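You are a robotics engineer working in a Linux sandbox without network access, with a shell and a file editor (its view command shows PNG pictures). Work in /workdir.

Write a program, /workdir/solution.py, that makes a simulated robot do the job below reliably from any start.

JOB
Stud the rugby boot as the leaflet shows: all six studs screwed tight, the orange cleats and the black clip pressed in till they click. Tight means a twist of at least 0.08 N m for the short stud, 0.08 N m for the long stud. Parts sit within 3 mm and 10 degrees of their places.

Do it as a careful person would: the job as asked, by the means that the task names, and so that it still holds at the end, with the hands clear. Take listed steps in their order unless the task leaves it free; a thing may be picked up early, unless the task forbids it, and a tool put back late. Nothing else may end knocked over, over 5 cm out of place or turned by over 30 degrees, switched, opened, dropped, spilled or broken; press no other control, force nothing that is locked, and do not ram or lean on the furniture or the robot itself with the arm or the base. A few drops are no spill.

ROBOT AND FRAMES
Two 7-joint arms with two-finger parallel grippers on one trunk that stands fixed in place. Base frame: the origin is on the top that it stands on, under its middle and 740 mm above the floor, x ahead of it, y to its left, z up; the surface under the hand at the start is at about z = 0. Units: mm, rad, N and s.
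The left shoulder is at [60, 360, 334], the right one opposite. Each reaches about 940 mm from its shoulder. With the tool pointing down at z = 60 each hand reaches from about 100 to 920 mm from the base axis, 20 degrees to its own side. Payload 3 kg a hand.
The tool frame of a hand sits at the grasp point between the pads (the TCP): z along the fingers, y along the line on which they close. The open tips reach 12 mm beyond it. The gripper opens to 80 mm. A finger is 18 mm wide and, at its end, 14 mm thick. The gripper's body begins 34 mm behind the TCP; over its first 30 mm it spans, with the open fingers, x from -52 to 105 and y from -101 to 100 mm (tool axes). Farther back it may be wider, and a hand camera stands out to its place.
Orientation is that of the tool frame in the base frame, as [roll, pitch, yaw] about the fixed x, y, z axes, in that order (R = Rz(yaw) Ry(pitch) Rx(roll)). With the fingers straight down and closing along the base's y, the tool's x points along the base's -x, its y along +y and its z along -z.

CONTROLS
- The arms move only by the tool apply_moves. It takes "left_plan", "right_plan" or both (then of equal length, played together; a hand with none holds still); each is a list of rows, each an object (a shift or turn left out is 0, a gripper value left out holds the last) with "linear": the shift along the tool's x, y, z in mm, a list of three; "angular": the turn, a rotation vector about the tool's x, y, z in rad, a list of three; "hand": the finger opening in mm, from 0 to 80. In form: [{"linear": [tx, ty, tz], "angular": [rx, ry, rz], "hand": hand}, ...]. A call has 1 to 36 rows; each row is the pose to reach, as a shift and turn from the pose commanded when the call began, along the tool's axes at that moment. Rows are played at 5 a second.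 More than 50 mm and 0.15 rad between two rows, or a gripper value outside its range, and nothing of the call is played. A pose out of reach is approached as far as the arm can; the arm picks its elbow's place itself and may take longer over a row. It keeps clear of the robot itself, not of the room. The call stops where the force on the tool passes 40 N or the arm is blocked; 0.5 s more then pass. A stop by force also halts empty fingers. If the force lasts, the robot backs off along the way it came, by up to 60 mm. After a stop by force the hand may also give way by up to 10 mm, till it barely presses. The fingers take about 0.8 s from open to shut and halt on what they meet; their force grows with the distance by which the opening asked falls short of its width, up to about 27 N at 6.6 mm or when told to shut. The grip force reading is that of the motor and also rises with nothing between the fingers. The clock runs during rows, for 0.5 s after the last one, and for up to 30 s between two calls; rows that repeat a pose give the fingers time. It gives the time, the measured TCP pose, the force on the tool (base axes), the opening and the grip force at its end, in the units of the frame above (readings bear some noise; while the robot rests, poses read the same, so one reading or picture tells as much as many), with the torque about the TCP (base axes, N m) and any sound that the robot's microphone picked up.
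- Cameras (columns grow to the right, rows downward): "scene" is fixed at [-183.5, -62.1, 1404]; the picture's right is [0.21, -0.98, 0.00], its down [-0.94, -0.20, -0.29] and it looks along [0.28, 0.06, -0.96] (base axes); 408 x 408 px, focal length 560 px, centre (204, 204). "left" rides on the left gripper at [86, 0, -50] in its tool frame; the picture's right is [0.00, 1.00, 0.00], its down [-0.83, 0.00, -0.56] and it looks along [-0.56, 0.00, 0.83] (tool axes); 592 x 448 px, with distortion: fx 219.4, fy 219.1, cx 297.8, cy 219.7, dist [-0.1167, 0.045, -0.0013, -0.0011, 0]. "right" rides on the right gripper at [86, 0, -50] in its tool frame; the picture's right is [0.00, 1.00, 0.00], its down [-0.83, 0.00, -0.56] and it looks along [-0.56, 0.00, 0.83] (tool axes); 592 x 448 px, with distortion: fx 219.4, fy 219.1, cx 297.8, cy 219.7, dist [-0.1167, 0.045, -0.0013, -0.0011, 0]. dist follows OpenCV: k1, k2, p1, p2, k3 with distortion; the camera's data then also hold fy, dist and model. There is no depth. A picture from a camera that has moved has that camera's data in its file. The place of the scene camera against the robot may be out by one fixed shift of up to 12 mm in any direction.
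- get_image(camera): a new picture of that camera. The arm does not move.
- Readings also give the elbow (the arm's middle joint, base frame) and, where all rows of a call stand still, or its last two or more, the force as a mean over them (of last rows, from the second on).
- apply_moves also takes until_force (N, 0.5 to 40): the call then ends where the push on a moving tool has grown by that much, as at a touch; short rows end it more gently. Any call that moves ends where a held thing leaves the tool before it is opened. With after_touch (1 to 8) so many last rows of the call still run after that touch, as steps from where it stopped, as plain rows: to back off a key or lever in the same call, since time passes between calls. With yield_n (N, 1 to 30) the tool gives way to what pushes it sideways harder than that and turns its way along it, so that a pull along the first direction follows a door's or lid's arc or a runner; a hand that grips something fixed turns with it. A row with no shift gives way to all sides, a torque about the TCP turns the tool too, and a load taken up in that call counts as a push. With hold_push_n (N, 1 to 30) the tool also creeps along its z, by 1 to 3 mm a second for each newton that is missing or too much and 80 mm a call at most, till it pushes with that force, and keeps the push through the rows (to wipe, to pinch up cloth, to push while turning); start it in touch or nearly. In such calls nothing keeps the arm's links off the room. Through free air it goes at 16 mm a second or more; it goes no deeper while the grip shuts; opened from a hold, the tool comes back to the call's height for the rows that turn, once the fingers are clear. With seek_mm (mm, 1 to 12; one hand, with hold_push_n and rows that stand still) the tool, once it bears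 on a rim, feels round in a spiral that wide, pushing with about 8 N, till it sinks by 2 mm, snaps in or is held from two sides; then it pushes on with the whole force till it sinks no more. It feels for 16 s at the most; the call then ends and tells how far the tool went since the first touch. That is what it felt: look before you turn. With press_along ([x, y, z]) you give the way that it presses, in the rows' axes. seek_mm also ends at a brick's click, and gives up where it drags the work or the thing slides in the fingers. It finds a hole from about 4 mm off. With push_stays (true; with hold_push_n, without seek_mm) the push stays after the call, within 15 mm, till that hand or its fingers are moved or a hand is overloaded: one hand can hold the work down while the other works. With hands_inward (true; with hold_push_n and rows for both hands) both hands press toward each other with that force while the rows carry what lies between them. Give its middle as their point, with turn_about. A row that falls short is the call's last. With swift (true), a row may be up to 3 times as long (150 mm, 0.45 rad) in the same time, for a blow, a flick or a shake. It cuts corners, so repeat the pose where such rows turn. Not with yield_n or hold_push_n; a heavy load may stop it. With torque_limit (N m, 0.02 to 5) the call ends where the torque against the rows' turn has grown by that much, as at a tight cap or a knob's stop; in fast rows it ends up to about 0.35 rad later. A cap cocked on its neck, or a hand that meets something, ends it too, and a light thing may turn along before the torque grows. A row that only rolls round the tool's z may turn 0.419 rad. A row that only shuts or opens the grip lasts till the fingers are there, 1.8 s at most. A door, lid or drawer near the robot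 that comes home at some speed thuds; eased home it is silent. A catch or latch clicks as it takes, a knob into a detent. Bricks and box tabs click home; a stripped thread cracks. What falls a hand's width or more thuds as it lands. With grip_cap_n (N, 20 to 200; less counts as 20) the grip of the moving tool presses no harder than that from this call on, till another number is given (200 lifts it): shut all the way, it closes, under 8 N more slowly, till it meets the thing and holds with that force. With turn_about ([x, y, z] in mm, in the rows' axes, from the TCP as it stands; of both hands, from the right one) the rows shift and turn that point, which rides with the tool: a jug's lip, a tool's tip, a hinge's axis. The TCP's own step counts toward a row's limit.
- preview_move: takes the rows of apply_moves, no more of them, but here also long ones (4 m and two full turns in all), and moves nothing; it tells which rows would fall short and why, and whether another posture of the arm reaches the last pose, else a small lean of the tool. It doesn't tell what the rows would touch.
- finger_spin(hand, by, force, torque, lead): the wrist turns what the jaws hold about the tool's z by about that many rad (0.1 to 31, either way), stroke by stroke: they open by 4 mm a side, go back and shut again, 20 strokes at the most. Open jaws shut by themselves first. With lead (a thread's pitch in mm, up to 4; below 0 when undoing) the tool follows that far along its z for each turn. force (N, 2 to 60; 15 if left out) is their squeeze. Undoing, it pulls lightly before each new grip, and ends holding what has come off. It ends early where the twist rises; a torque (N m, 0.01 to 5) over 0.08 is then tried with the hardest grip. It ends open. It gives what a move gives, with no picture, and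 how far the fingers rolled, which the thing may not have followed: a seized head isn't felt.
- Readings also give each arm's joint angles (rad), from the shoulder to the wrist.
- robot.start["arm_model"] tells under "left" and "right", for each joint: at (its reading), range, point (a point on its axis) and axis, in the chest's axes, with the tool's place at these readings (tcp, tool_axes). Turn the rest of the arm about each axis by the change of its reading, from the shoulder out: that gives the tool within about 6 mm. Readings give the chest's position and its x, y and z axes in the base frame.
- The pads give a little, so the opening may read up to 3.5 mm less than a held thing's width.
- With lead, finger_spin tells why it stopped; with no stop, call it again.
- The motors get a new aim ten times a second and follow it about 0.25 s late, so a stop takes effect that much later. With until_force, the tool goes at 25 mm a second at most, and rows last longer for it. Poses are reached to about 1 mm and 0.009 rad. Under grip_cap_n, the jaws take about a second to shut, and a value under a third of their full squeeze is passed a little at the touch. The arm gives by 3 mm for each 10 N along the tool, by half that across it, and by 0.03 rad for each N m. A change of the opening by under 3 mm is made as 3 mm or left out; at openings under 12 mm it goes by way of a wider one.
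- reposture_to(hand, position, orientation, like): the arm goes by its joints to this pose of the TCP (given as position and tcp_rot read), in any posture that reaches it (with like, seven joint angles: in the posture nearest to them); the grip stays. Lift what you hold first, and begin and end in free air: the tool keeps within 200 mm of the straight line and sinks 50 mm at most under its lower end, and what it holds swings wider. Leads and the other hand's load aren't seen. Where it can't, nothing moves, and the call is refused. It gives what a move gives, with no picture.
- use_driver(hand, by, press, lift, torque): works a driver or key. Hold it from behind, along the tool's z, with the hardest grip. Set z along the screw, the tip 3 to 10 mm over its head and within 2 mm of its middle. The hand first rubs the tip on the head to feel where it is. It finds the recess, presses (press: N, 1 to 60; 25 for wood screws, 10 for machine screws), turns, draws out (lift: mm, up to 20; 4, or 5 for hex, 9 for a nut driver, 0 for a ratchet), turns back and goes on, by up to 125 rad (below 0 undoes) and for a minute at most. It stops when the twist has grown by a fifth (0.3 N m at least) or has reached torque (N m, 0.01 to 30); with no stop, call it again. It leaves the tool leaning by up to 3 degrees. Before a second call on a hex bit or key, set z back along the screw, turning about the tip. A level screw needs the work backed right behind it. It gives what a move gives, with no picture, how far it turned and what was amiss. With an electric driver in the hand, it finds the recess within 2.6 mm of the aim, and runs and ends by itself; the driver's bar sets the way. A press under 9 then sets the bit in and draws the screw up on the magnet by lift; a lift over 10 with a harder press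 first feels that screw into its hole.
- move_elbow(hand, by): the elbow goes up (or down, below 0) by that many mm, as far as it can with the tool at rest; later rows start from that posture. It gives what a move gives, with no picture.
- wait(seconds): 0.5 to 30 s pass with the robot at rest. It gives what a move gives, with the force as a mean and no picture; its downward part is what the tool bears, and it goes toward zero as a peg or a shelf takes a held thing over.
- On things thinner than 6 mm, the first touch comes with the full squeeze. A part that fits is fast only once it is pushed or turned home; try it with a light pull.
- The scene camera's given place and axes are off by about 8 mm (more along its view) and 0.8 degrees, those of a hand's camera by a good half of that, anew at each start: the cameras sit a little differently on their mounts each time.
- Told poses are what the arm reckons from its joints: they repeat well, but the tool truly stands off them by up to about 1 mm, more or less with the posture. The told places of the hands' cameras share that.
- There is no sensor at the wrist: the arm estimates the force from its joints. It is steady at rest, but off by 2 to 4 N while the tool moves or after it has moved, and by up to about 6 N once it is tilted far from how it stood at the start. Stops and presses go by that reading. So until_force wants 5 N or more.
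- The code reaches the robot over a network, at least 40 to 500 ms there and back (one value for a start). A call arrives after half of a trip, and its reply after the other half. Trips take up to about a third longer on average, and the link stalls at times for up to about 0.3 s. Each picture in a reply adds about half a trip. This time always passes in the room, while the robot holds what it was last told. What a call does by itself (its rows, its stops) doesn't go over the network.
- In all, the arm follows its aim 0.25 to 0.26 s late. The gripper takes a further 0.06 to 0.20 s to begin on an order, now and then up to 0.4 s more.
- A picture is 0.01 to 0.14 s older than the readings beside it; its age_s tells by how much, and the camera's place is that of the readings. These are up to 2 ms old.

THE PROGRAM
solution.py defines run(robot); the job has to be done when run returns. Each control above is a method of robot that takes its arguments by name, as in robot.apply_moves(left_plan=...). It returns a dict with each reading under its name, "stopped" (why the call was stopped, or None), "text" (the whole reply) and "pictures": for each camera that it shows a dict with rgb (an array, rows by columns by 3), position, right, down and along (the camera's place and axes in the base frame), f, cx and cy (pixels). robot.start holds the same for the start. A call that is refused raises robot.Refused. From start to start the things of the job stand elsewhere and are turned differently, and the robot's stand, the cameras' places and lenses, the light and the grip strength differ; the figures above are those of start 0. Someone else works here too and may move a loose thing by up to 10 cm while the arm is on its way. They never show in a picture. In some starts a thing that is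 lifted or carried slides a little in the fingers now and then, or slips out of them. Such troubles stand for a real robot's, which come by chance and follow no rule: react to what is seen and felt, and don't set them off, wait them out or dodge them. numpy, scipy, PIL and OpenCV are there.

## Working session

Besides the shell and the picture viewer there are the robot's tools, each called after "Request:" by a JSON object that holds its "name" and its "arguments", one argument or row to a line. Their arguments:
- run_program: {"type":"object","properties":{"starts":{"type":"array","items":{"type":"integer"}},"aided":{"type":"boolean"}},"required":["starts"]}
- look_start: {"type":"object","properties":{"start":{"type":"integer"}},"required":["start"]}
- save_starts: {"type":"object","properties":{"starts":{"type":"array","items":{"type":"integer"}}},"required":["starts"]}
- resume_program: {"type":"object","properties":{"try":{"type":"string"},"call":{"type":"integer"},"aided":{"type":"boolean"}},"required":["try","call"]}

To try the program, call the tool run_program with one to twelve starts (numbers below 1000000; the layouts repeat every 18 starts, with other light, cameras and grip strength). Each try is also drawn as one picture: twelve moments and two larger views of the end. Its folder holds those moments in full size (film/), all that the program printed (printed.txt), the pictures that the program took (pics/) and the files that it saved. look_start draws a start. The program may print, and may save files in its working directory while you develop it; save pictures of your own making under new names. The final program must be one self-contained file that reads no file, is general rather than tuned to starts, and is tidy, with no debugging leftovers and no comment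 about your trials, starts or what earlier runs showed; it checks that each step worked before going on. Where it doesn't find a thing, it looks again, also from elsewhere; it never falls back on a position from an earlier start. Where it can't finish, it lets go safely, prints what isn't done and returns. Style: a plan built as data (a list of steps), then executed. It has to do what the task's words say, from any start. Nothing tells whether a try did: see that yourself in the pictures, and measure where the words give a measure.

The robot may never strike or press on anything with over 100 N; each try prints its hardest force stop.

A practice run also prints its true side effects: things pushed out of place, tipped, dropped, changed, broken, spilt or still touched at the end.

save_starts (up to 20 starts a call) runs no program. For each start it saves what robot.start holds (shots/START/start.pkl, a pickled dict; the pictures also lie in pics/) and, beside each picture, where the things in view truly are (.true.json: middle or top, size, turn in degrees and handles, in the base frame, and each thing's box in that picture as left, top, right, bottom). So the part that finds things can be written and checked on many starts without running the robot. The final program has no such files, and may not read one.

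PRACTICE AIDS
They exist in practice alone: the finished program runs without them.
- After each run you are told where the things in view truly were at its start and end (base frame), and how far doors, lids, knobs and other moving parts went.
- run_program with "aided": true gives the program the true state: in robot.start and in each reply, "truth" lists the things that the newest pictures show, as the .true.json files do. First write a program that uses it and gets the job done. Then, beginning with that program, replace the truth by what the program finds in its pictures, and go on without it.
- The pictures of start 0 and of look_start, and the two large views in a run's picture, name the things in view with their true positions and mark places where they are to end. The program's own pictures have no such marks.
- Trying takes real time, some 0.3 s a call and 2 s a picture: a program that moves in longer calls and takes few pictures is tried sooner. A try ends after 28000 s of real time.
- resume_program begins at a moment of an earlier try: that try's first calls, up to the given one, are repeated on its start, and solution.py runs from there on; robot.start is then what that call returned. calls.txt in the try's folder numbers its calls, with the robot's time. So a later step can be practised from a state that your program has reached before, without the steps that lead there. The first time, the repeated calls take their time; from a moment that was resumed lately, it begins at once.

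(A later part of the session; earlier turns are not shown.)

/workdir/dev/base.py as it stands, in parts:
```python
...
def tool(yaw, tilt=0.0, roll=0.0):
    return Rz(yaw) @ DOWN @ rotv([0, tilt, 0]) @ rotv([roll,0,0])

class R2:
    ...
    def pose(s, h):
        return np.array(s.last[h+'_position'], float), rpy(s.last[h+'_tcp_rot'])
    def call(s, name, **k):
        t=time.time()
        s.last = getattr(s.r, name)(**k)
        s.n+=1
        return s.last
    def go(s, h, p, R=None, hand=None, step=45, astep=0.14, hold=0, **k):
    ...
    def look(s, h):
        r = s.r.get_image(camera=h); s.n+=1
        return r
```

View /workdir/v.png

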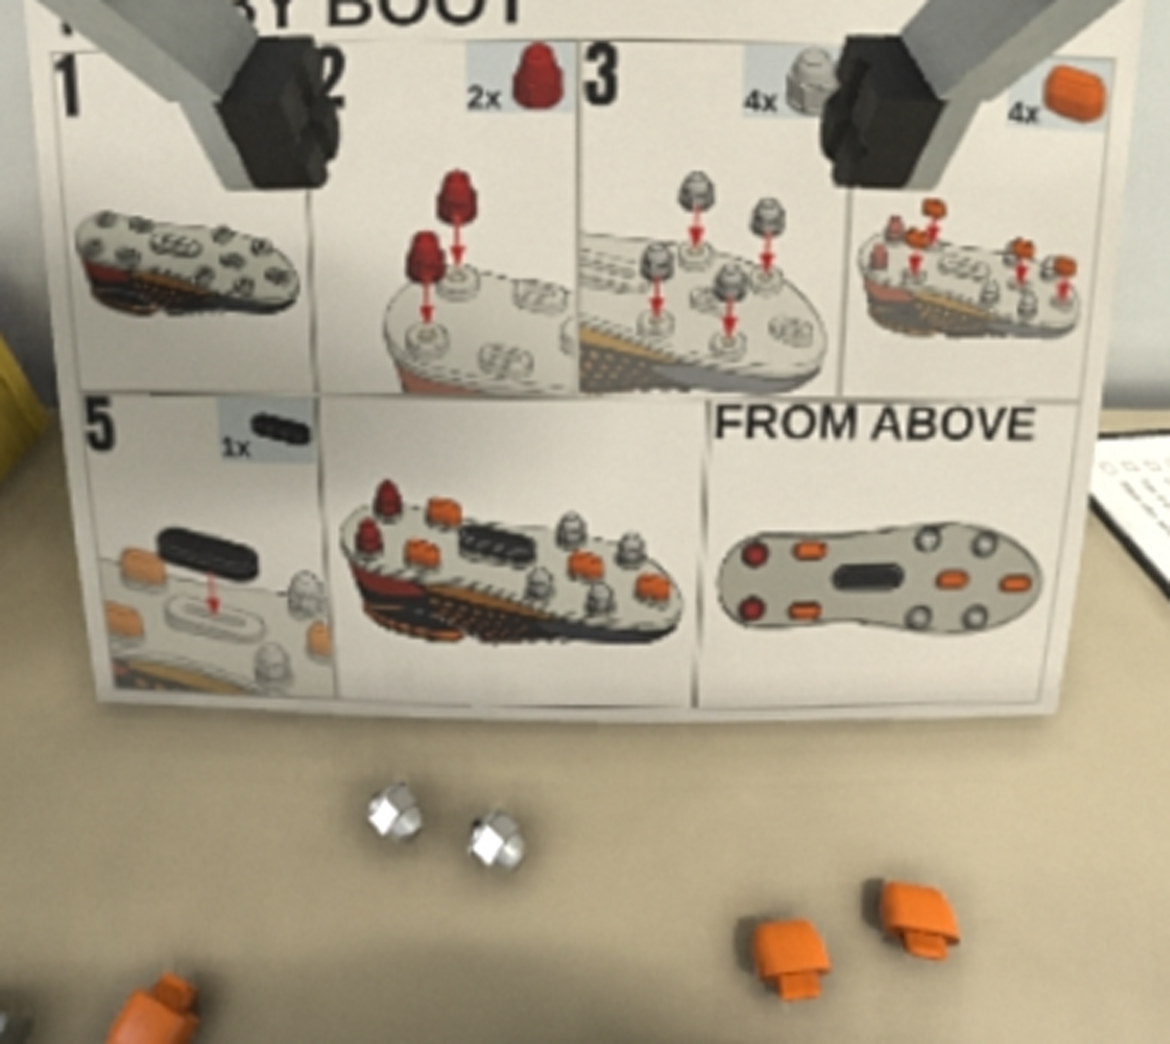

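View /workdir/v2.png

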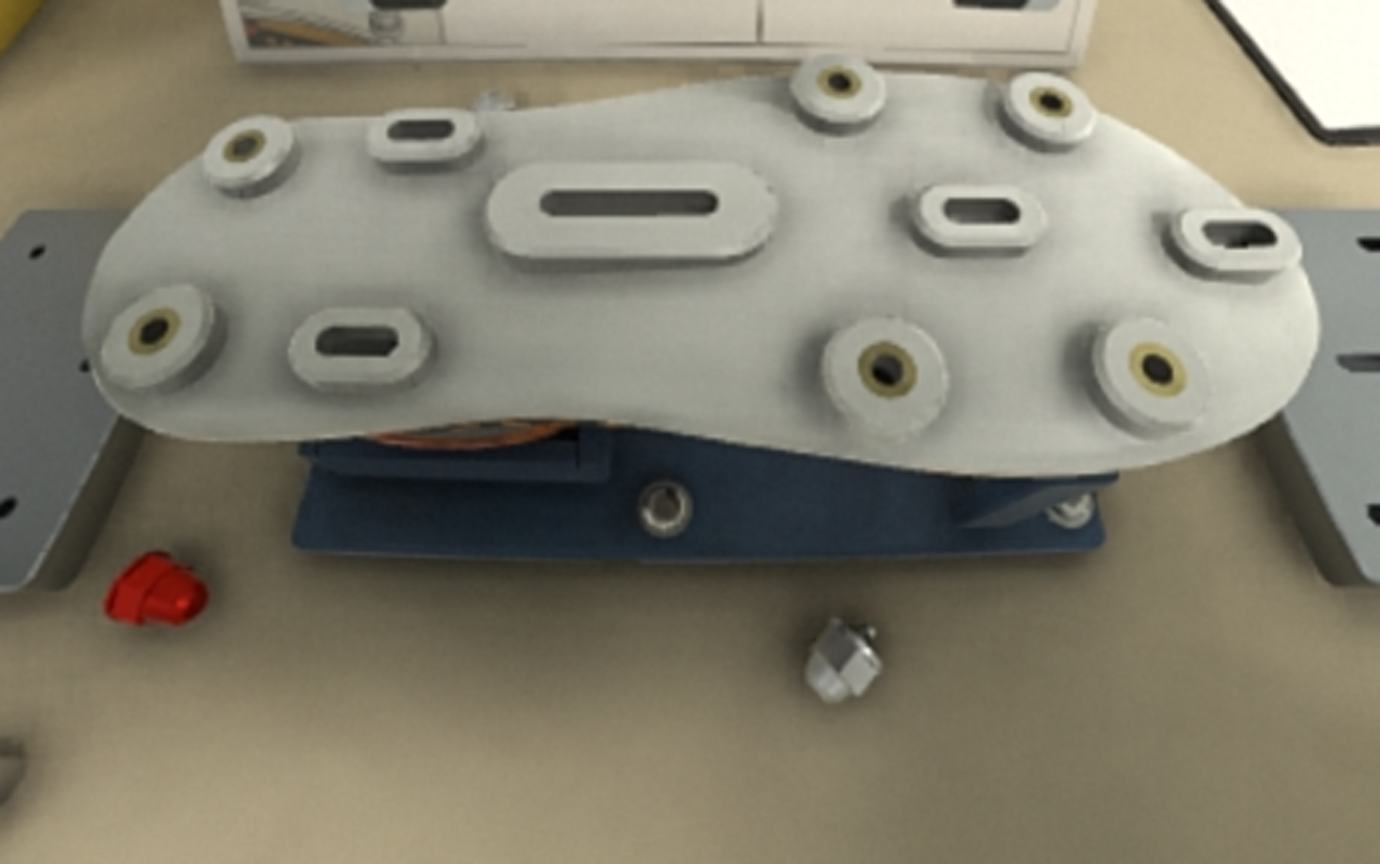

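```bash
cd /workdir; python3 -c "
import pickle,numpy as np
from scipy.spatial.transform import Rotation as Rot
np.set_printoptions(precision=3,suppress=True,linewidth=150)
for s in (0,5,9):
  d=pickle.load(open(f'shots/{s}/start.pkl','rb'))
  for h in ('left','right'):
    m=d['arm_model'][h]
    P=np.array(m['point']);A=np.array(m['axis']);q=np.array(m['at']);t=np.array(m['tcp']);X=np.array(m['tool_axes'])
    # undo to zero
    T=np.eye(4);Ps=[];As=[]
    for i in range(7):
        Ps.append(T[:3,:3]@P[i]+T[:3,3]);As.append(T[:3,:3]@A[i])
        E=np.eye(4);E[:3,:3]=Rot.from_rotvec(-q[i]*A[i]/np.linalg.norm(A[i])).as_matrix();E[:3,3]=P[i]-E[:3,:3]@P[i]
        T=T@E
    print(s,h);print(np.hstack([Ps,As]));print(T[:3,:3]@t+T[:3,3]);print(T[:3,:3]@X.T)
"
```

```text
0 left
[[ 60.    360.      0.      0.      0.     -1.   ]
 [ 60.    360.      0.     -0.      1.      0.   ]
 [ 60.034 360.048 316.023  -0.     -0.     -1.   ]
 [142.485 359.998 316.039  -0.      1.     -0.   ]
 [ 59.944 359.993 700.024   0.     -0.     -1.   ]
 [ 59.944 359.993 700.024  -0.      1.      0.   ]
 [-28.124 360.026 807.003   0.      0.     -1.   ]]
[-28.048 360.032 907.003]
[[ 1. -0. -0.]
 [ 0.  1. -0.]
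 [ 0.  0.  1.]]
0 right
[[  60.    -360.       0.       0.       0.       1.   ]
 [  60.    -360.       0.      -0.       1.       0.   ]
 [  60.044 -360.047  316.048   -0.       0.       1.   ]
 [ 142.506 -360.022  316.042   -0.       1.      -0.   ]
 [  59.983 -360.002  699.993   -0.       0.       1.   ]
 [  59.983 -360.002  699.993    0.       1.      -0.   ]
 [ -28.046 -360.006  806.989   -0.       0.       1.   ]]
[ -28.054 -359.958  906.989]
[[ 1.  0. -0.]
 [ 0.  1.  0.]
 [ 0. -0.  1.]]
5 left
[[ 60.    360.      0.      0.      0.     -1.   ]
 [ 60.    360.      0.     -0.      1.      0.   ]
 [ 60.015 360.06  316.039  -0.      0.     -1.   ]
 [142.459 360.002 316.033   0.      1.     -0.   ]
 [ 59.961 360.007 700.036   0.     -0.     -1.   ]
 [ 59.961 360.007 700.036   0.      1.     -0.   ]
 [-28.144 360.056 807.02   -0.     -0.     -1.   ]]
[-28.083 360.028 907.021]
[[ 1.  0.  0.]
 [-0.  1.  0.]
 [-0. -0.  1.]]
5 right
[[  60.    -360.       0.       0.       0.       1.   ]
 [  60.    -360.       0.       0.       1.       0.   ]
 [  59.991 -360.024  316.041   -0.      -0.       1.   ]
 [ 142.519 -359.991  316.049    0.       1.      -0.   ]
 [  59.999 -359.948  700.034   -0.       0.       1.   ]
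 [  59.999 -359.948  700.034    0.       1.      -0.   ]
 [ -27.993 -359.926  806.998    0.       0.       1.   ]]
[ -28.031 -359.898  906.998]
[[ 1.  0.  0.]
 [-0.  1.  0.]
 [-0. -0.  1.]]
9 left
[[ 60.    360.      0.      0.      0.     -1.   ]
 [ 60.    360.      0.      0.      1.      0.   ]
 [ 60.03  359.967 316.036   0.      0.     -1.   ]
 [142.456 360.012 316.013  -0.      1.     -0.   ]
 [ 59.888 359.983 699.975  -0.      0.     -1.   ]
 [ 59.888 359.983 699.975  -0.      1.      0.   ]
 [-28.102 359.996 806.985   0.      0.     -1.   ]]
[-28.095 359.915 906.985]
[[ 1. -0. -0.]
 [ 0.  1. -0.]
 [ 0.  0.  1.]]
9 right
[[  60.    -360.       0.       0.       0.       1.   ]
 [  60.    -360.       0.       0.       1.       0.   ]
 [  59.968 -359.952  315.988   -0.      -0.       1.   ]
 [ 142.453 -359.979  316.028   -0.       1.      -0.   ]
 [  59.881 -360.008  699.997   -0.       0.       1.   ]
 [  59.881 -360.008  699.997   -0.       1.      -0.   ]
 [ -28.185 -359.959  807.028   -0.       0.       1.   ]]
[ -28.189 -359.955  907.028]
[[ 1. -0. -0.]
 [ 0.  1.  0.]
 [ 0. -0.  1.]]
```

Request:
{"name": "save_starts", "arguments": {
  "starts": [18,25,36,43,54,61]
}}

```text
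shots/18: start.pkl, pics/000_scene.true.json, pics/000_right.true.json, pics/000_left.true.json
shots/25: start.pkl, pics/000_scene.true.json, pics/000_right.true.json, pics/000_left.true.json
shots/36: start.pkl, pics/000_scene.true.json, pics/000_right.true.json, pics/000_left.true.json
shots/43: start.pkl, pics/000_scene.true.json, pics/000_right.true.json, pics/000_left.true.json
shots/54: start.pkl, pics/000_scene.true.json, pics/000_right.true.json, pics/000_left.true.json
shots/61: start.pkl, pics/000_scene.true.json, pics/000_right.true.json, pics/000_left.true.json
```

```bash
cd /workdir; python3 -c "
import json,pickle
for s in (0,18,36,54,7,25,43,61):
    t=json.load(open(f'shots/{s}/pics/000_scene.true.json'))
    d=pickle.load(open(f'shots/{s}/start.pkl','rb'))
    print('---',s,d['left_position'],d['right_position'], d['pictures']['scene']['position'], [(d['pictures'][h]['f'],d['pictures'][h]['cx'],d['pictures'][h]['rgb'].shape,d['pictures'][h].get('model'),list(d['pictures'][h].get('dist',[]))[:2]) for h in ('left','right')])
    print('  ',[(x['name'][:6],[int(c) for c in x['centre'][:2]],int(x['yaw'])) for x in t['things']])
import numpy as np
from scipy.spatial.transform import Rotation as Rot
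np.set_printoptions(precision=2,suppress=True,linewidth=150)
for s in range(18):
    d=pickle.load(open(f'shots/{s}/start.pkl','rb'))
    for h in ('left',):
        p=d['pictures'][h];R=Rot.from_euler('xyz',d[h+'_tcp_rot']).as_matrix()
        print(s,h,R.T@(p['position']-d[h+'_position']),R.T@p['along'],R.T@p['right'],p['f'],p['cx'],p['cy'],p['rgb'].shape,p.get('model'),p.get('dist'))
"
```

```text
--- 0 [583.0, 328.0, 394.1] [455.3, -168.2, 363.6] [-183.5  -62.1 1404. ] [(219.4, 297.8, (448, 592, 3), 'radial', [np.float64(-0.1167), np.float64(0.045)]), (219.4, 297.8, (448, 592, 3), 'radial', [np.float64(-0.1167), np.float64(0.045)])]
   [('long s', [292, 281], -76), ('long s', [199, 110], -16), ('short ', [185, -90], -137), ('short ', [157, 136], 166), ('short ', [387, 39], -41), ('short ', [378, 0], -38), ('grip c', [120, 50], 172), ('grip c', [352, -148], 80), ('grip c', [328, 102], -109), ('grip c', [343, -101], 94), ('shank ', [50, -191], 151), ('leafle', [521, -29], -91), ('rugby ', [256, -50], -90), ('parts ', [501, 395], -87), ('cleat ', [266, -290], -90)]
--- 18 [519.6, 307.0, 322.0] [450.7, -179.1, 339.5] [-163.  -234.  1338.2] [(219.4, 297.8, (448, 592, 3), 'radial', [np.float64(-0.1167), np.float64(0.045)]), (219.4, 297.8, (448, 592, 3), 'radial', [np.float64(-0.1167), np.float64(0.045)])]
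   [('long s', [292, 281], -76), ('long s', [199, 110], -16), ('short ', [185, -90], -137), ('short ', [157, 136], 166), ('short ', [387, 39], -41), ('short ', [378, 0], -38), ('grip c', [120, 50], 172), ('grip c', [352, -148], 80), ('grip c', [328, 102], -109), ('grip c', [343, -101], 94), ('shank ', [50, -191], 151), ('parts ', [501, 395], -87), ('leafle', [521, -29], -91), ('rugby ', [256, -50], -90), ('cleat ', [266, -290], -90), ('stud h', [266, 185], -90)]
--- 36 [425.5, 287.1, 380.7] [470.6, -120.3, 427.5] [-24.  243.  996.8] [(219.4, 297.8, (448, 592, 3), 'radial', [np.float64(-0.1167), np.float64(0.045)]), (219.4, 297.8, (448, 592, 3), 'radial', [np.float64(-0.1167), np.float64(0.045)])]
   [('long s', [292, 281], -76), ('long s', [199, 110], -16), ('short ', [185, -90], -137), ('short ', [157, 136], 166), ('short ', [387, 39], -41), ('short ', [378, 0], -38), ('grip c', [120, 50], 172), ('grip c', [352, -148], 80), ('grip c', [328, 102], -109), ('grip c', [343, -101], 94), ('shank ', [50, -191], 151), ('leafle', [521, -29], -91), ('parts ', [501, 395], -87), ('rugby ', [256, -50], -90), ('stud h', [266, 185], -90)]
--- 54 [533.0, 266.5, 363.2] [552.9, -173.3, 353.5] [-96.   -4.  866.2] [(219.4, 297.8, (448, 592, 3), 'radial', [np.float64(-0.1167), np.float64(0.045)]), (219.4, 297.8, (448, 592, 3), 'radial', [np.float64(-0.1167), np.float64(0.045)])]
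   [('long s', [292, 281], -76), ('short ', [387, 39], -41), ('short ', [378, 0], -38), ('grip c', [352, -148], 80), ('grip c', [328, 102], -109), ('grip c', [343, -101], 94), ('shank ', [50, -191], 151), ('leafle', [521, -29], -91), ('parts ', [501, 395], -87), ('rugby ', [256, -50], -90)]
--- 7 [352.7, 540.6, 405.6] [582.0, 25.7, 405.9] [  80.7  129.7 1066.9] [(219.4, 297.8, (448, 592, 3), 'radial', [np.float64(-0.1167), np.float64(0.045)]), (219.4, 297.8, (448, 592, 3), 'radial', [np.float64(-0.1167), np.float64(0.045)])]
   [('long s', [397, 448], -157), ('long s', [266, 232], -133), ('short ', [287, 462], -127), ('short ', [455, 221], -73), ('short ', [393, 328], -79), ('short ', [312, 307], 70), ('grip c', [314, 226], -121), ('grip c', [253, -85], 147), ('grip c', [403, -207], 78), ('grip c', [438, 104], -16), ('shank ', [158, -125], 168), ('leafle', [605, 124], -90), ('rugby ', [356, 150], -90), ('stud h', [366, 385], -90), ('parts ', [601, 595], -87)]
--- 25 [398.4, 480.1, 430.3] [535.4, 64.0, 383.4] [  24.6  -43.9 1019.5] [(219.4, 297.8, (448, 592, 3), 'radial', [np.float64(-0.1167), np.float64(0.045)]), (219.4, 297.8, (448, 592, 3), 'radial', [np.float64(-0.1167), np.float64(0.045)])]
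   [('long s', [397, 447], -157), ('long s', [266, 232], -133), ('short ', [287, 462], -127), ('short ', [455, 221], -73), ('short ', [393, 328], -79), ('short ', [312, 307], 70), ('grip c', [314, 226], -121), ('grip c', [253, -85], 147), ('grip c', [403, -207], 78), ('grip c', [438, 104], -16), ('shank ', [158, -125], 168), ('leafle', [605, 124], -90), ('rugby ', [356, 150], -90), ('stud h', [366, 385], -90), ('cleat ', [366, -90], -90)]
--- 43 [404.0, 536.5, 362.8] [481.2, 60.7, 420.8] [ 14.1 964.2 480.3] [(219.4, 297.8, (448, 592, 3), 'radial', [np.float64(-0.1167), np.float64(0.045)]), (219.4, 297.8, (448, 592, 3), 'radial', [np.float64(-0.1167), np.float64(0.045)])]
   [('long s', [397, 447], -157), ('long s', [266, 232], -133), ('short ', [287, 462], -127), ('short ', [455, 221], -73), ('short ', [393, 328], -79), ('short ', [312, 307], 70), ('grip c', [314, 226], -121), ('grip c', [253, -85], 147), ('grip c', [403, -207], 78), ('grip c', [438, 104], -16), ('leafle', [605, 124], -90), ('rugby ', [356, 150], -90), ('parts ', [601, 595], -87), ('stud h', [366, 385], -90)]
--- 61 [425.9, 550.4, 414.4] [519.6, 93.3, 407.0] [-180.2  -39.3 1354.5] [(219.4, 297.8, (448, 592, 3), 'radial', [np.float64(-0.1167), np.float64(0.045)]), (219.4, 297.8, (448, 592, 3), 'radial', [np.float64(-0.1167), np.float64(0.045)])]
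   [('long s', [397, 447], -157), ('long s', [266, 232], -133), ('short ', [287, 462], -127), ('short ', [455, 221], -73), ('short ', [393, 328], -79), ('short ', [312, 307], 70), ('grip c', [314, 226], -121), ('grip c', [253, -85], 147), ('grip c', [403, -207], 78), ('grip c', [438, 104], -16), ('shank ', [158, -125], 168), ('leafle', [605, 124], -90), ('rugby ', [356, 150], -90), ('parts ', [601, 595], -87), ('stud h', [366, 385], -90)]
0 left [ 87.4   -0.22 -50.1 ] [-0.56 -0.    0.83] [-0.  1.  0.] 219.4 297.8 219.7 (448, 592, 3) radial [-0.12  0.04 -0.   -0.    0.  ]
1 left [ 86.    -1.17 -50.  ] [-0.56  0.    0.83] [ 0.  1. -0.] 219.4 297.8 219.7 (448, 592, 3) radial [-0.12  0.04 -0.   -0.    0.  ]
2 left [ 86.9   -1.08 -50.  ] [-0.56 -0.    0.83] [0. 1. 0.] 219.4 297.8 219.7 (448, 592, 3) radial [-0.12  0.04 -0.   -0.    0.  ]
3 left [ 86.6   -0.81 -50.03] [-0.56 -0.    0.83] [-0.  1.  0.] 219.4 297.8 219.7 (448, 592, 3) radial [-0.12  0.04 -0.   -0.    0.  ]
4 left [ 87.2    0.17 -50.1 ] [-0.56 -0.    0.83] [-0.  1.  0.] 219.4 297.8 219.7 (448, 592, 3) radial [-0.12  0.04 -0.   -0.    0.  ]
5 left [ 85.55  -0.83 -49.75] [-0.56  0.    0.83] [ 0.  1. -0.] 219.4 297.8 219.7 (448, 592, 3) radial [-0.12  0.04 -0.   -0.    0.  ]
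6 left [ 87.3    0.73 -50.  ] [-0.56  0.    0.83] [-0.  1. -0.] 219.4 297.8 219.7 (448, 592, 3) radial [-0.12  0.04 -0.   -0.    0.  ]
7 left [ 86.1   -1.22 -49.8 ] [-0.56 -0.    0.83] [0. 1. 0.] 219.4 297.8 219.7 (448, 592, 3) radial [-0.12  0.04 -0.   -0.    0.  ]
8 left [ 86.6    1.11 -49.9 ] [-0.56  0.    0.83] [-0.  1. -0.] 219.4 297.8 219.7 (448, 592, 3) radial [-0.12  0.04 -0.   -0.    0.  ]
9 left [ 85.8   -0.72 -50.2 ] [-0.56 -0.    0.83] [-0.  1.  0.] 219.4 297.8 219.7 (448, 592, 3) radial [-0.12  0.04 -0.   -0.    0.  ]
10 left [ 85.5   -0.17 -50.13] [-0.56  0.    0.83] [-0.  1. -0.] 219.4 297.8 219.7 (448, 592, 3) radial [-0.12  0.04 -0.   -0.    0.  ]
11 left [ 87.5    0.68 -49.9 ] [-0.56 -0.    0.83] [0. 1. 0.] 219.4 297.8 219.7 (448, 592, 3) radial [-0.12  0.04 -0.   -0.    0.  ]
12 left [ 85.4   -0.97 -49.97] [-0.56  0.    0.83] [-0.  1. -0.] 219.4 297.8 219.7 (448, 592, 3) radial [-0.12  0.04 -0.   -0.    0.  ]
13 left [ 85.35  -1.48 -49.71] [-0.56  0.    0.83] [-0.  1. -0.] 219.4 297.8 219.7 (448, 592, 3) radial [-0.12  0.04 -0.   -0.    0.  ]
14 left [ 85.3   -0.86 -49.9 ] [-0.56 -0.    0.83] [-0.  1. -0.] 219.4 297.8 219.7 (448, 592, 3) radial [-0.12  0.04 -0.   -0.    0.  ]
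15 left [ 84.9   0.5 -50.1] [-0.56  0.    0.83] [-0.  1. -0.] 219.4 297.8 219.7 (448, 592, 3) radial [-0.12  0.04 -0.   -0.    0.  ]
16 left [ 86.     1.26 -50.17] [-0.56 -0.    0.83] [-0.  1. -0.] 219.4 297.8 219.7 (448, 592, 3) radial [-0.12  0.04 -0.   -0.    0.  ]
17 left [ 85.3    0.89 -49.9 ] [-0.56 -0.    0.83] [0. 1. 0.] 219.4 297.8 219.7 (448, 592, 3) radial [-0.12  0.04 -0.   -0.    0.  ]
```

```bash
cd /workdir; cat > dev/kin.py <<'EOF'
SHOULDER = {"left": np.array([60.0, 360.0, 334.0]), "right": np.array([60.0, -360.0, 334.0])}
SIGN = {"left": np.array([-1, 1, -1, 1, -1, 1, -1.0]), "right": np.ones(7)}
QLO = np.array([-2.862, -1.728, -2.862, 0.105, -2.862, -0.576, -3.648])
QHI = np.array([2.862, 1.728, 2.862, 3.037, 2.862, 3.124, 2.077])

def rz(a):
    a = np.asarray(a, float); c, s = np.cos(a), np.sin(a); o = np.zeros_like(a)
    return np.stack([c, -s, o, s, c, o, o, o, o + 1], -1).reshape(a.shape + (3, 3))
def ry(a):
    a = np.asarray(a, float); c, s = np.cos(a), np.sin(a); o = np.zeros_like(a)
    return np.stack([c, o, s, o, o + 1, o, -s, o, c], -1).reshape(a.shape + (3, 3))

def fk(h, q):
    q = np.asarray(q, float) * SIGN[h]
    R3 = rz(q[..., 0]) @ ry(q[..., 1]) @ rz(q[..., 2])
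    E = SHOULDER[h] + R3 @ [82.5, 0, 316]
    R4 = R3 @ ry(q[..., 3])
    W = E + R4 @ [-82.5, 0, 384]
    R5 = R4 @ rz(q[..., 4])
    R6 = R5 @ ry(q[..., 5])
    p = W + R6 @ [-88, 0, 207]
    return p, R6 @ rz(q[..., 6]), dict(R3=R3, E=E, R4=R4, W=W, R5=R5, R6=R6)

def ik(h, p, R, n=120):
    q7 = np.linspace(QLO[6], QHI[6], n)
    R6 = R @ rz(-q7 * SIGN[h][6])
    W = p + R6 @ [88.0, 0, -207]
    d = SHOULDER[h] - W
    a, b = np.hypot(82.5, 316), np.hypot(82.5, 384)
    c = ((d ** 2).sum(1) - a * a - b * b) / (2 * a * b)
    ok = np.abs(c) < 1
    q4 = np.arccos(np.clip(c, -1, 1)) + np.arctan2(82.5, 316) + np.arctan2(82.5, 384)
    s4 = -(np.einsum('nji,j->ni', ry(q4), [82.5, 0, 316.0]) + [-82.5, 0, 384])
    s6 = np.einsum('nji,nj->ni', R6, d)
    r = np.hypot(s6[:, 0], s6[:, 2])
    ok &= np.abs(s4[:, 2]) < r
    out = []
    for sg in (1, -1):
        q6 = np.arctan2(-s6[:, 0], s6[:, 2]) + sg * np.arccos(np.clip(s4[:, 2] / r, -1, 1))
        q6 = (q6 + 1.5) % (2 * np.pi) - 1.5
        s5 = np.einsum('nij,nj->ni', ry(q6), s6)
        q5 = np.arctan2(s4[:, 1], s4[:, 0]) - np.arctan2(s5[:, 1], s5[:, 0])
        q5 = (q5 + np.pi) % (2 * np.pi) - np.pi
        R3 = R6 @ ry(-q6) @ rz(-q5) @ ry(-q4)
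        for t in (1, -1):
            q2 = t * np.arccos(np.clip(R3[:, 2, 2], -1, 1))
            q1 = np.arctan2(t * R3[:, 1, 2], t * R3[:, 0, 2])
            q3 = np.arctan2(t * R3[:, 2, 1], -t * R3[:, 2, 0])
            out.append((np.stack([q1, q2, q3, q4, q5, q6, q7 * SIGN[h][6]], 1) * SIGN[h])[ok])
    q = np.vstack(out)
    return q[((q >= QLO) & (q <= QHI)).all(1)]

def margin(q):
    return np.minimum(q - QLO, QHI - q).min(-1)
EOF
cat dev/base.py dev/kin.py > dev/lib.py; cd dev; python3 -c "
from lib import *
np.set_printoptions(precision=2,suppress=True,linewidth=150)
d=pickle.load(open('../shots/3/start.pkl','rb'))
for h in ('left','right'):
    q=np.array(d[h+'_joint angles']);p,R,L=fk(h,q);print(p,d[h+'_position'],L['E'],d[h+'_elbow'])
    t=time.time();Q=ik(h,p,R);print(len(Q),time.time()-t, np.abs(fk(h,Q)[0]-p).max(),np.abs(fk(h,Q)[1]-R).max());print(q,Q[np.argmin(np.abs(Q-q).max(1))])
for h,p in (('left',[306.7,281,163]),('right',[283.3,-256.3,194.6]),('left',[292,281,10]),('right',[237,-86,10]),('right',[50,-191,10]),('left',[50,-191,10])):
    Q=ik(h,np.array(p,float),tool(0));
    print(h,p,len(Q))
    if len(Q): print(Q[np.argmax(margin(Q))],margin(Q).max(), Q[np.argmax(fk(h,Q)[2]['E'][:,2])])
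"
```

```text
[516.89 273.52 381.8 ] [517.1, 273.5, 382.1] [ 49.65 352.64 660.34] [49.9, 352.9, 660.1]
76 0.0010192394256591797 4.547473508864641e-13 8.365703962898152e-16
[ 0.08 -0.28  0.1   2.25  0.03  1.18  0.16] [ 0.04 -0.29  0.14  2.25  0.04  1.18  0.15]
[ 583.87 -249.7   362.49] [583.3, -249.3, 362.2] [ 122.14 -345.54  654.3 ] [121.9, -345.0, 654.0]
71 0.0006308555603027344 7.958078640513122e-13 1.2876527101524093e-15
[ 0.13 -0.06  0.08  2.06  0.01  1.14  0.21] [ 0.02 -0.06  0.18  2.06  0.01  1.14  0.2 ]
left [306.7, 281, 163] 8
[ 2.46  1.63 -1.73  3.02  1.42  1.65 -0.57] 0.013520794063778041 [-1.41  0.16  1.82  2.62  2.86 -0.57 -2.49]
right [283.3, -256.3, 194.6] 0
left [292, 281, 10] 149
[ 0.38  0.4   0.15  2.67  2.48 -0.1  -1.96] 0.370212116975436 [-0.22  0.36  0.18  2.82 -1.93  0.07  1.88]
right [237, -86, 10] 152
[ 2.03  0.51 -0.7   2.71  1.49  0.32 -0.09] 0.32635081798196053 [ 1.    0.33 -0.01  2.87 -0.03 -0.07  1.02]
right [50, -191, 10] 72
[ 1.96  0.34 -0.08  2.86  2.69  0.06 -0.81] 0.17431356088503858 [ 1.01  0.34  0.24  2.91 -2.45  0.13 -2.59]
left [50, -191, 10] 45
[ 2.    0.66 -0.36  2.14  0.54  0.43  1.21] 0.8596734280061247 [ 1.58  0.61  0.01  2.17 -0.01  0.37  1.6 ]
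```

```bash
cd /workdir; cat > dev/ex.py <<'EOF'

def frame(z, x):
    z=np.array(z,float); z/=np.linalg.norm(z); x=np.array(x,float); x=x-z*(x@z); x/=np.linalg.norm(x)
    return np.stack([x,np.cross(z,x),z],1)
def best_q(h,p,R,q0=None):
    Q=ik(h,np.array(p,float),R,300)
    if not len(Q): return None
    L=fk(h,Q)[2]
    c=-np.minimum(margin(Q),0.4)*10 - L['E'][:,2]/300
    if q0 is not None: c=c+0.3*np.linalg.norm(Q-q0,axis=1)
    return Q[np.argmin(c)]
def jump(b,h,p,R):
    q=best_q(h,p,R,np.array(b.last[h+'_joint angles']))
    print('jump',h,np.round(p,1),None if q is None else np.round(q,2))
    try:
        r=b.call('reposture_to',hand=h,position=[float(v) for v in p],orientation=Rot.from_matrix(R).as_euler('xyz').tolist(),like=q.tolist())
        print('   ->',r[h+'_position'],r[h+'_joint angles'],r['stopped'],r['time'], extra(r))
    except b.r.Refused as e:
        print('   refused',e)
def extra(r):
    return [l for l in r['text'].split('\n') if not l.startswith(('left_','right_','chest','time','left joints','right joints'))]
def preview(b,h,p,R):
    p0,R0=b.pose(h)
    r=b.r.preview_move(**{h+'_plan':[dict(linear=(R0.T@(np.array(p,float)-p0)).tolist(),angular=Rot.from_matrix(R0.T@R).as_rotvec().tolist())]})
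    b.n+=1
    print('preview',{k:v for k,v in r.items() if k not in('truth',)})
def campose(cam, target, up):
    """tool pose that puts the hand camera at cam looking at target"""
    a=np.array(target,float)-cam
    Rc=frame(a,up)
    Rt=frame([-0.5613,0,0.8275],[0.8275,0,0.5613])
    R=Rc@Rt.T
    return np.array(cam,float)-R@[86,0,-50],R
EOF
cat dev/base.py dev/kin.py dev/ex.py > solution.py; cat >> solution.py <<'EOF'

def run(robot):
    b = R2(robot)
    s=0.7071
    H=np.array([330,0,330.])
    RA=frame([0,s,-s],[0,-s,-s]); RB=frame([0,-s,-s],[0,s,-s])
    preview(b,'right',H-RA[:,2]*60,RA)
    preview(b,'right',[283,-300,190],tool(0))
    jump(b,'right',H-RA[:,2]*0,RA)
    jump(b,'left',H-RB[:,2]*120,RB)
    b.look('left'); b.look('right'); b.look('scene')
    b.go('right',H,RA,hand=5,hold=4)
    preview(b,'left',H-RB[:,2]*14,RB)
    for d in (60,30,14):
        r=b.go('left',H-RB[:,2]*d,RB,hand=30,step=10,hold=2); print(extra(r))
        b.look('left'); b.look('right')
    b.look('scene')
    for a in (0.52,1.0,1.57):
        preview(b,'left',H-RB[:,2]*18,RB@rz(a))
    r=b.go('left',H-RB[:,2]*18,RB@rz(0.52),hand=30,step=10,hold=2); print(extra(r))
    b.look('left'); b.look('right')
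    r=b.go('left',H-RB[:,2]*150,RB,hand=80,hold=2); print(extra(r))
    # side view of right hand
    jump(b,'right',[330,-100,300],tool(0))
    p,R=campose(np.array([330,120,335.]),[330,-100,335],[0,0,1])
    jump(b,'left',p,R); b.look('left')
    b.go('right',[330,-40,300],tool(0),hand=0,hold=4); b.look('left');b.look('right')
    b.go('right',[330,-40,300],tool(np.pi/2),hand=20,hold=4); b.look('left');b.look('right')
    b.go('right',[330,-40,300],tool(np.pi),hand=80,hold=4); b.look('left');b.look('right')
    b.go('right',[330,-40,300],tool(np.pi*1.25),hand=40,hold=4); b.look('left');b.look('right')
EOF
```

```text
(no output)
```

Request:
{"name": "run_program", "arguments": {
  "starts": [4]
}}

```text
start 4: the program ran to its end; ended at 40 s after 41 calls; force stops 0; side effects: none; picture: runs/004_start4/film.png
truly, at the start (base frame, mm): long stud middle [269.0, 46.0, 8.0], turned 121.0 degrees; long stud middle [245.0, -13.0, 8.0], turned 58.0 degrees; short stud middle [278.0, 239.0, 8.0], turned -116.0 degrees; short stud middle [474.0, 89.0, 8.0], turned -94.0 degrees; short stud middle [440.0, 12.0, 8.0], turned -123.0 degrees; short stud middle [387.0, 306.0, 8.0], turned -27.0 degrees; grip cleat middle [477.0, -216.0, 6.0], turned -136.0 degrees; grip cleat middle [266.0, -201.0, 6.0], turned 52.0 degrees; grip cleat middle [449.0, -39.0, 6.0], turned -142.0 degrees; grip cleat middle [174.0, -70.0, 6.0], turned 149.0 degrees; shank clip middle [237.0, -86.0, 8.0], turned 30.0 degrees; parts bin middle [601.0, 395.0, 63.0], turned -87.0 degrees; leaflet middle [619.0, -25.0, 133.0], turned -91.0 degrees; stud holder middle [366.0, 185.0, 8.0], turned -90.0 degrees; cleat holder middle [366.0, -290.0, 8.0], turned -90.0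 degrees
truly, at the end (base frame, mm): long stud middle [269.0, 46.0, 8.0], turned 121.0 degrees; long stud middle [245.0, -13.0, 8.0], turned 58.0 degrees; short stud middle [278.0, 239.0, 8.0], turned -116.0 degrees; short stud middle [474.0, 89.0, 8.0], turned -94.0 degrees; short stud middle [440.0, 12.0, 8.0], turned -123.0 degrees; short stud middle [387.0, 306.0, 8.0], turned -27.0 degrees; grip cleat middle [477.0, -216.0, 6.0], turned -136.0 degrees; grip cleat middle [266.0, -201.0, 6.0], turned 52.0 degrees; grip cleat middle [449.0, -39.0, 6.0], turned -142.0 degrees; grip cleat middle [174.0, -70.0, 6.0], turned 149.0 degrees; shank clip middle [237.0, -86.0, 8.0], turned 30.0 degrees; rugby boot middle [356.0, -50.0, 79.0], turned -90.0 degrees; leaflet middle [619.0, -25.0, 133.0], turned -91.0 degrees; stud holder middle [366.0, 185.0, 8.0], turned -90.0 degrees; cleat holder middle [366.0, -290.0, 8.0], turned -90.0 degrees
oes with the tool turned by [-0.262, 0.0, 0.0] rad about the base axes)', 'right hand would fall short': 'row 1 (row 1: joint 4 at its end (1 is at the shoulder); short by 22.0 mm and 0.0 rad; no clear posture reaches the last pose from here; it does with the tool turned by [-0.262, 0.0, 0.0] rad about the base axes)', 'pictures': {}}
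jump right [330.   0. 330.] [ 0.14 -0.59  0.64  2.68  1.4   0.86 -1.73]
   -> [330.4, -0.0, 329.9] [0.145, -0.588, 0.641, 2.684, 1.401, 0.857, -1.731] None 3.6 []
jump left [330.   84.9 414.9] [-0.15 -0.94  0.52  2.68  1.23  1.37 -1.68]
   -> [330.0, 85.2, 414.4] [-0.15, -0.942, 0.517, 2.686, 1.225, 1.363, -1.674] None 7.1 []
8 go right [330.   0. 330.] err [-0.1 -0.3 -0.2] 0.005 F [1.3, 1.3, 2.5] gap 4.4 0.0 stop None t 9.4 pics []
preview {'stopped': None, 'text': 'every row is in reach', 'every row is in reach': '', 'pictures': {}}
10 go left [330.   42.4 372.4] err [ 0.3 -0.4 -0. ] 0.006 F [1.5, -3.9, 0.2] gap 29.7 0.0 stop None t 12.0 pics []
[]
13 go left [330.   21.2 351.2] err [-0.4 -0.1  0.2] 0.008 F [1.2, -2.3, 0.8] gap 29.7 0.0 stop None t 14.1 pics []
[]
16 go left [330.    9.9 339.9] err [0.8 2.5 2.7] 0.003 F [-0.6, 4.5, 7.9] gap 29.7 0.2 stop None t 16.0 pics []
[]
preview {'stopped': None, 'text': 'every row is in reach', 'every row is in reach': '', 'pictures': {}}
preview {'stopped': None, 'text': 'every row is in reach', 'every row is in reach': '', 'pictures': {}}
preview {'stopped': None, 'text': 'every row is in reach', 'every row is in reach': '', 'pictures': {}}
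23 go left [330.   12.7 342.7] err [ 2.5  1.6 -1.3] 0.013 F [5.7, 7.3, 2.5] gap 29.9 0.6 stop None t 19.1 pics []
[]
26 go left [330.  106.1 436.1] err [-1.9 -3.8 -2.2] 0.014 F [1.1, -3.9, -0.7] gap 80.1 0.2 stop None t 21.4 pics []
[]
jump right [ 330 -100  300] [ 0.06 -0.63  0.68  2.64  0.44  1.07  0.41]
   -> [330.1, -100.4, 299.6] [0.068, -0.628, 0.667, 2.639, 0.429, 1.065, 0.422] None 25.1 []
jump left [330.   30.3 291.9] [-0.62  0.45  0.94  2.76  1.83  1.79  0.01]
   refused it found no way there; nothing moved
29 go right [330 -40 300] err [-0.9  0.2  0.8] 0.006 F [-0.3, -0.7, 0.9] gap 0.0 22.1 stop None t 27.4 pics []
32 go right [330 -40 300] err [ 0.2  0.2 -0.4] 0.0 F [1.2, 0.1, 1.5] gap 20.0 0.0 stop None t 31.7 pics []
35 go right [330 -40 300] err [0.5 0.  0.2] 0.006 F [-0.3, -0.6, 0.3] gap 79.9 0.2 stop None t 36.0 pics []
38 go right [330 -40 300] err [ 0.1  0.  -0.1] 0.004 F [0.7, -1.5, 1.4] gap 39.8 0.2 stop None t 39.1 pics []
```

```bash
cd /workdir; ls runs; cat runs/*start4/printed.txt | cut -c1-900; ls runs/*start4/pics | grep png | tr '\n' ' '
```

```text
002_start0
004_start4
preview {'stopped': None, 'text': 'every row is in reach', 'every row is in reach': '', 'pictures': {}}
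preview {'stopped': None, 'text': 'right hand would fall short: row 1 (row 1: joint 4 at its end (1 is at the shoulder); short by 22.0 mm and 0.0 rad; no clear posture reaches the last pose from here; it does with the tool turned by [-0.262, 0.0, 0.0] rad about the base axes)', 'right hand would fall short': 'row 1 (row 1: joint 4 at its end (1 is at the shoulder); short by 22.0 mm and 0.0 rad; no clear posture reaches the last pose from here; it does with the tool turned by [-0.262, 0.0, 0.0] rad about the base axes)', 'pictures': {}}
jump right [330.   0. 330.] [ 0.14 -0.59  0.64  2.68  1.4   0.86 -1.73]
   -> [330.4, -0.0, 329.9] [0.145, -0.588, 0.641, 2.684, 1.401, 0.857, -1.731] None 3.6 []
jump left [330.   84.9 414.9] [-0.15 -0.94  0.52  2.68  1.23  1.37 -1.68]
   -> [330.0, 85.2, 414.4] [-0.15, -0.942, 0.517, 2.686, 1.225, 1.363, -1.674] None 7.1 []
8 go right [330.   0. 330.] err [-0.1 -0.3 -0.2] 0.005 F [1.3, 1.3, 2.5] gap 4.4 0.0 stop None t 9.4 pics []
preview {'stopped': None, 'text': 'every row is in reach', 'every row is in reach': '', 'pictures': {}}
10 go left [330.   42.4 372.4] err [ 0.3 -0.4 -0. ] 0.006 F [1.5, -3.9, 0.2] gap 29.7 0.0 stop None t 12.0 pics []
[]
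13 go left [330.   21.2 351.2] err [-0.4 -0.1  0.2] 0.008 F [1.2, -2.3, 0.8] gap 29.7 0.0 stop None t 14.1 pics []
[]
16 go left [330.    9.9 339.9] err [0.8 2.5 2.7] 0.003 F [-0.6, 4.5, 7.9] gap 29.7 0.2 stop None t 16.0 pics []
[]
preview {'stopped': None, 'text': 'every row is in reach', 'every row is in reach': '', 'pictures': {}}
preview {'stopped': None, 'text': 'every row is in reach', 'every row is in reach': '', 'pictures': {}}
preview {'stopped': None, 'text': 'every row is in reach', 'every row is in reach': '', 'pictures': {}}
23 go left [330.   12.7 342.7] err [ 2.5  1.6 -1.3] 0.013 F [5.7, 7.3, 2.5] gap 29.9 0.6 stop None t 19.1 pics []
[]
26 go left [330.  106.1 436.1] err [-1.9 -3.8 -2.2] 0.014 F [1.1, -3.9, -0.7] gap 80.1 0.2 stop None t 21.4 pics []
[]
jump right [ 330 -100  300] [ 0.06 -0.63  0.68  2.64  0.44  1.07  0.41]
   -> [330.1, -100.4, 299.6] [0.068, -0.628, 0.667, 2.639, 0.429, 1.065, 0.422] None 25.1 []
jump left [330.   30.3 291.9] [-0.62  0.45  0.94  2.76  1.83  1.79  0.01]
   refused it found no way there; nothing moved
29 go right [330 -40 300] err [-0.9  0.2  0.8] 0.006 F [-0.3, -0.7, 0.9] gap 0.0 22.1 stop None t 27.4 pics []
32 go right [330 -40 300] err [ 0.2  0.2 -0.4] 0.0 F [1.2, 0.1, 1.5] gap 20.0 0.0 stop None t 31.7 pics []
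35 go right [330 -40 300] err [0.5 0.  0.2] 0.006 F [-0.3, -0.6, 0.3] gap 79.9 0.2 stop None t 36.0 pics []
38 go right [330 -40 300] err [ 0.1  0.  -0.1] 0.004 F [0.7, -1.5, 1.4] gap 39.8 0.2 stop None t 39.1 pics []
000_left.png 000_right.png 000_scene.png 006_left.png 007_right.png 008_scene.png 012_left.png 013_right.png 016_left.png 017_right.png 019_left.png 020_right.png 021_scene.png 026_left.png 027_right.png 032_left.png 034_left.png 035_right.png 038_left.png 039_right.png 041_left.png 042_right.png 045_left.png 046_right.png 
```

```bash
cd /workdir; cat > dev/mont.py <<'EOF'
import sys,cv2,numpy as np,glob,os
# usage: mont.py rundir cols scale name[:x0,y0,x1,y1] ...
d=sys.argv[1]; cols=int(sys.argv[2]); sc=float(sys.argv[3])
if not os.path.isdir(d): d=sorted(glob.glob('/workdir/runs/'+d+'*'))[-1]
ims=[]
for a in sys.argv[4:]:
    n,*c=a.split(':')
    f=[x for x in sorted(glob.glob(f'{d}/pics/{n}*.png'))+sorted(glob.glob(f'{d}/{n}*.png'))][0]
    im=cv2.imread(f)
    if c:
        x0,y0,x1,y1=map(int,c[0].split(',')); im=im[y0:y1,x0:x1]
    im=cv2.resize(im,None,fx=sc,fy=sc,interpolation=cv2.INTER_CUBIC if sc>=1 else cv2.INTER_AREA)
    cv2.putText(im,os.path.basename(f)[:-4],(3,14),0,0.5,(255,0,255),1)
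    ims.append(im)
H=max(i.shape[0] for i in ims);W=max(i.shape[1] for i in ims)
rows=(len(ims)+cols-1)//cols
o=np.zeros((rows*H,cols*W,3),np.uint8)
for k,i in enumerate(ims): o[k//cols*H:k//cols*H+i.shape[0],k%cols*W:k%cols*W+i.shape[1]]=i
cv2.imwrite('/workdir/v.png',o)
EOF
python3 dev/mont.py 004 3 0.9 006 019 020 026 021 034 038 041 045
```

```text
(no output)
```

View /workdir/v.png

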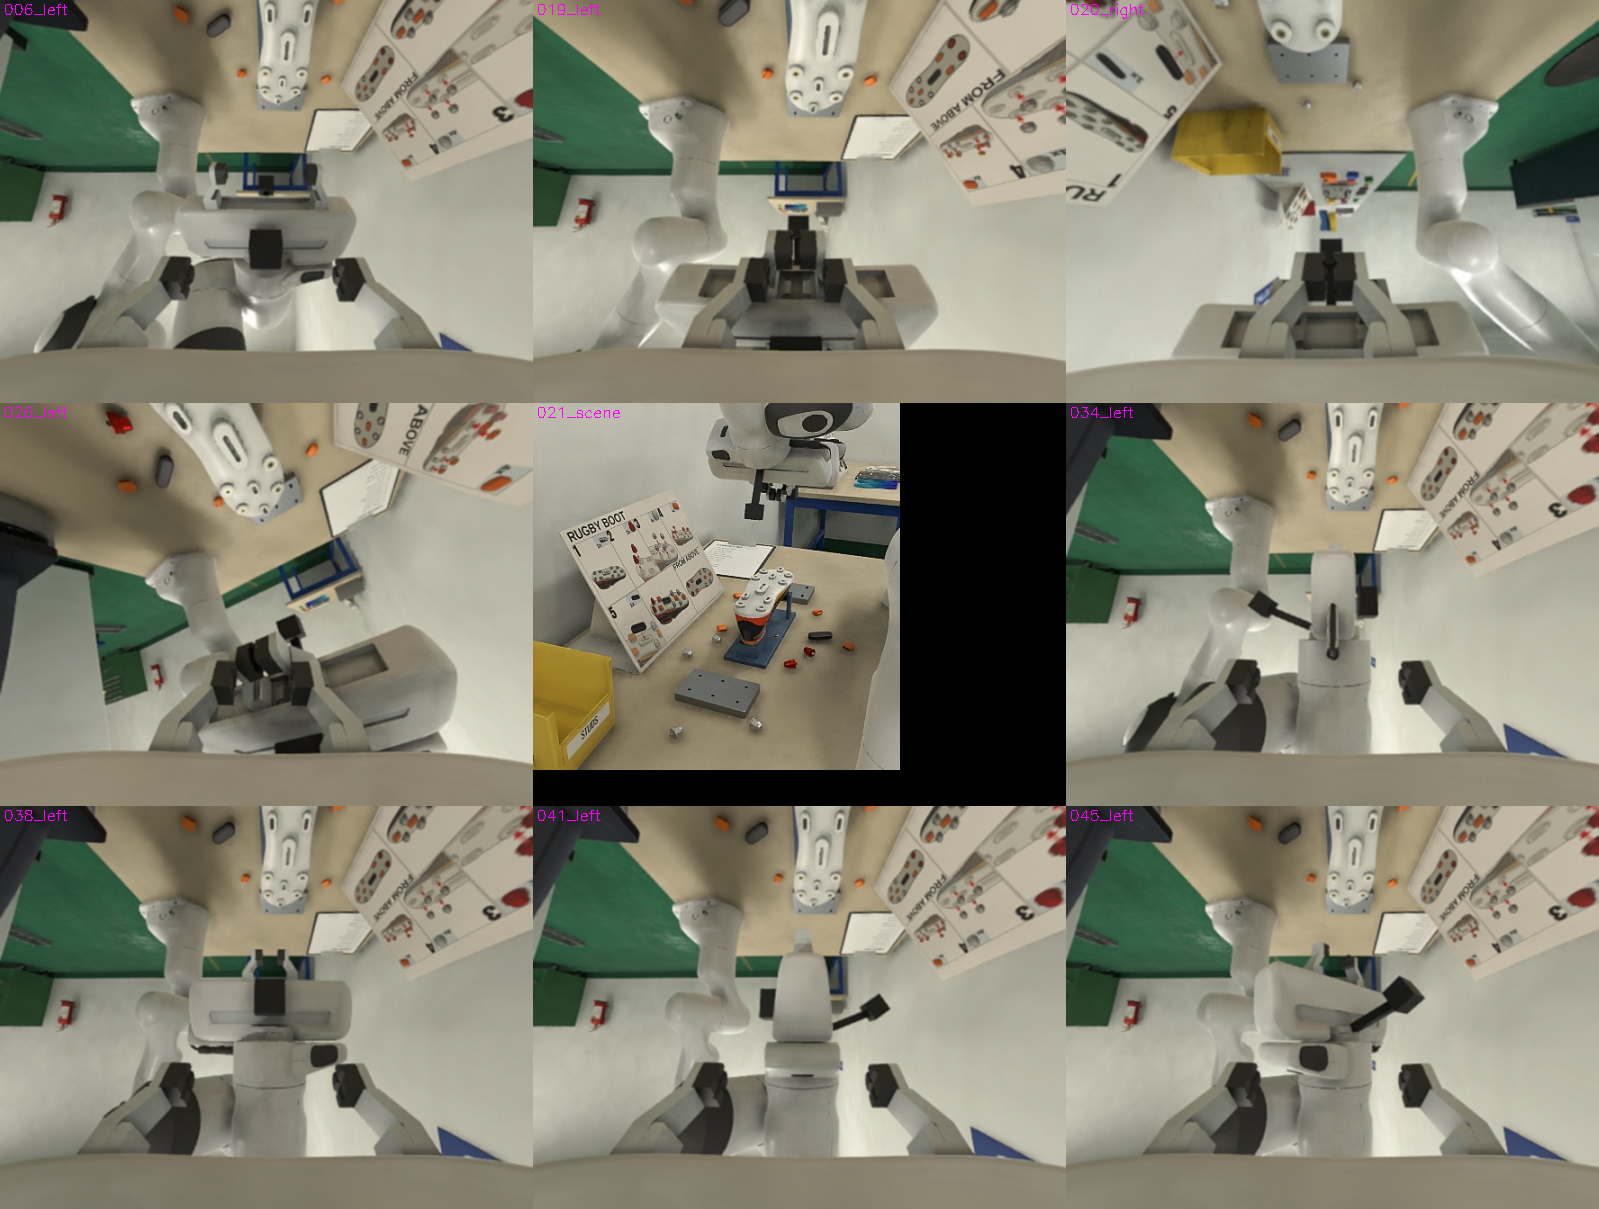

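```bash
cd /workdir; python3 dev/mont.py 004 2 4 016:200,200,400,400 020:200,200,400,400 039:200,200,400,400 034:190,140,390,340
```

```text
(no output)
```

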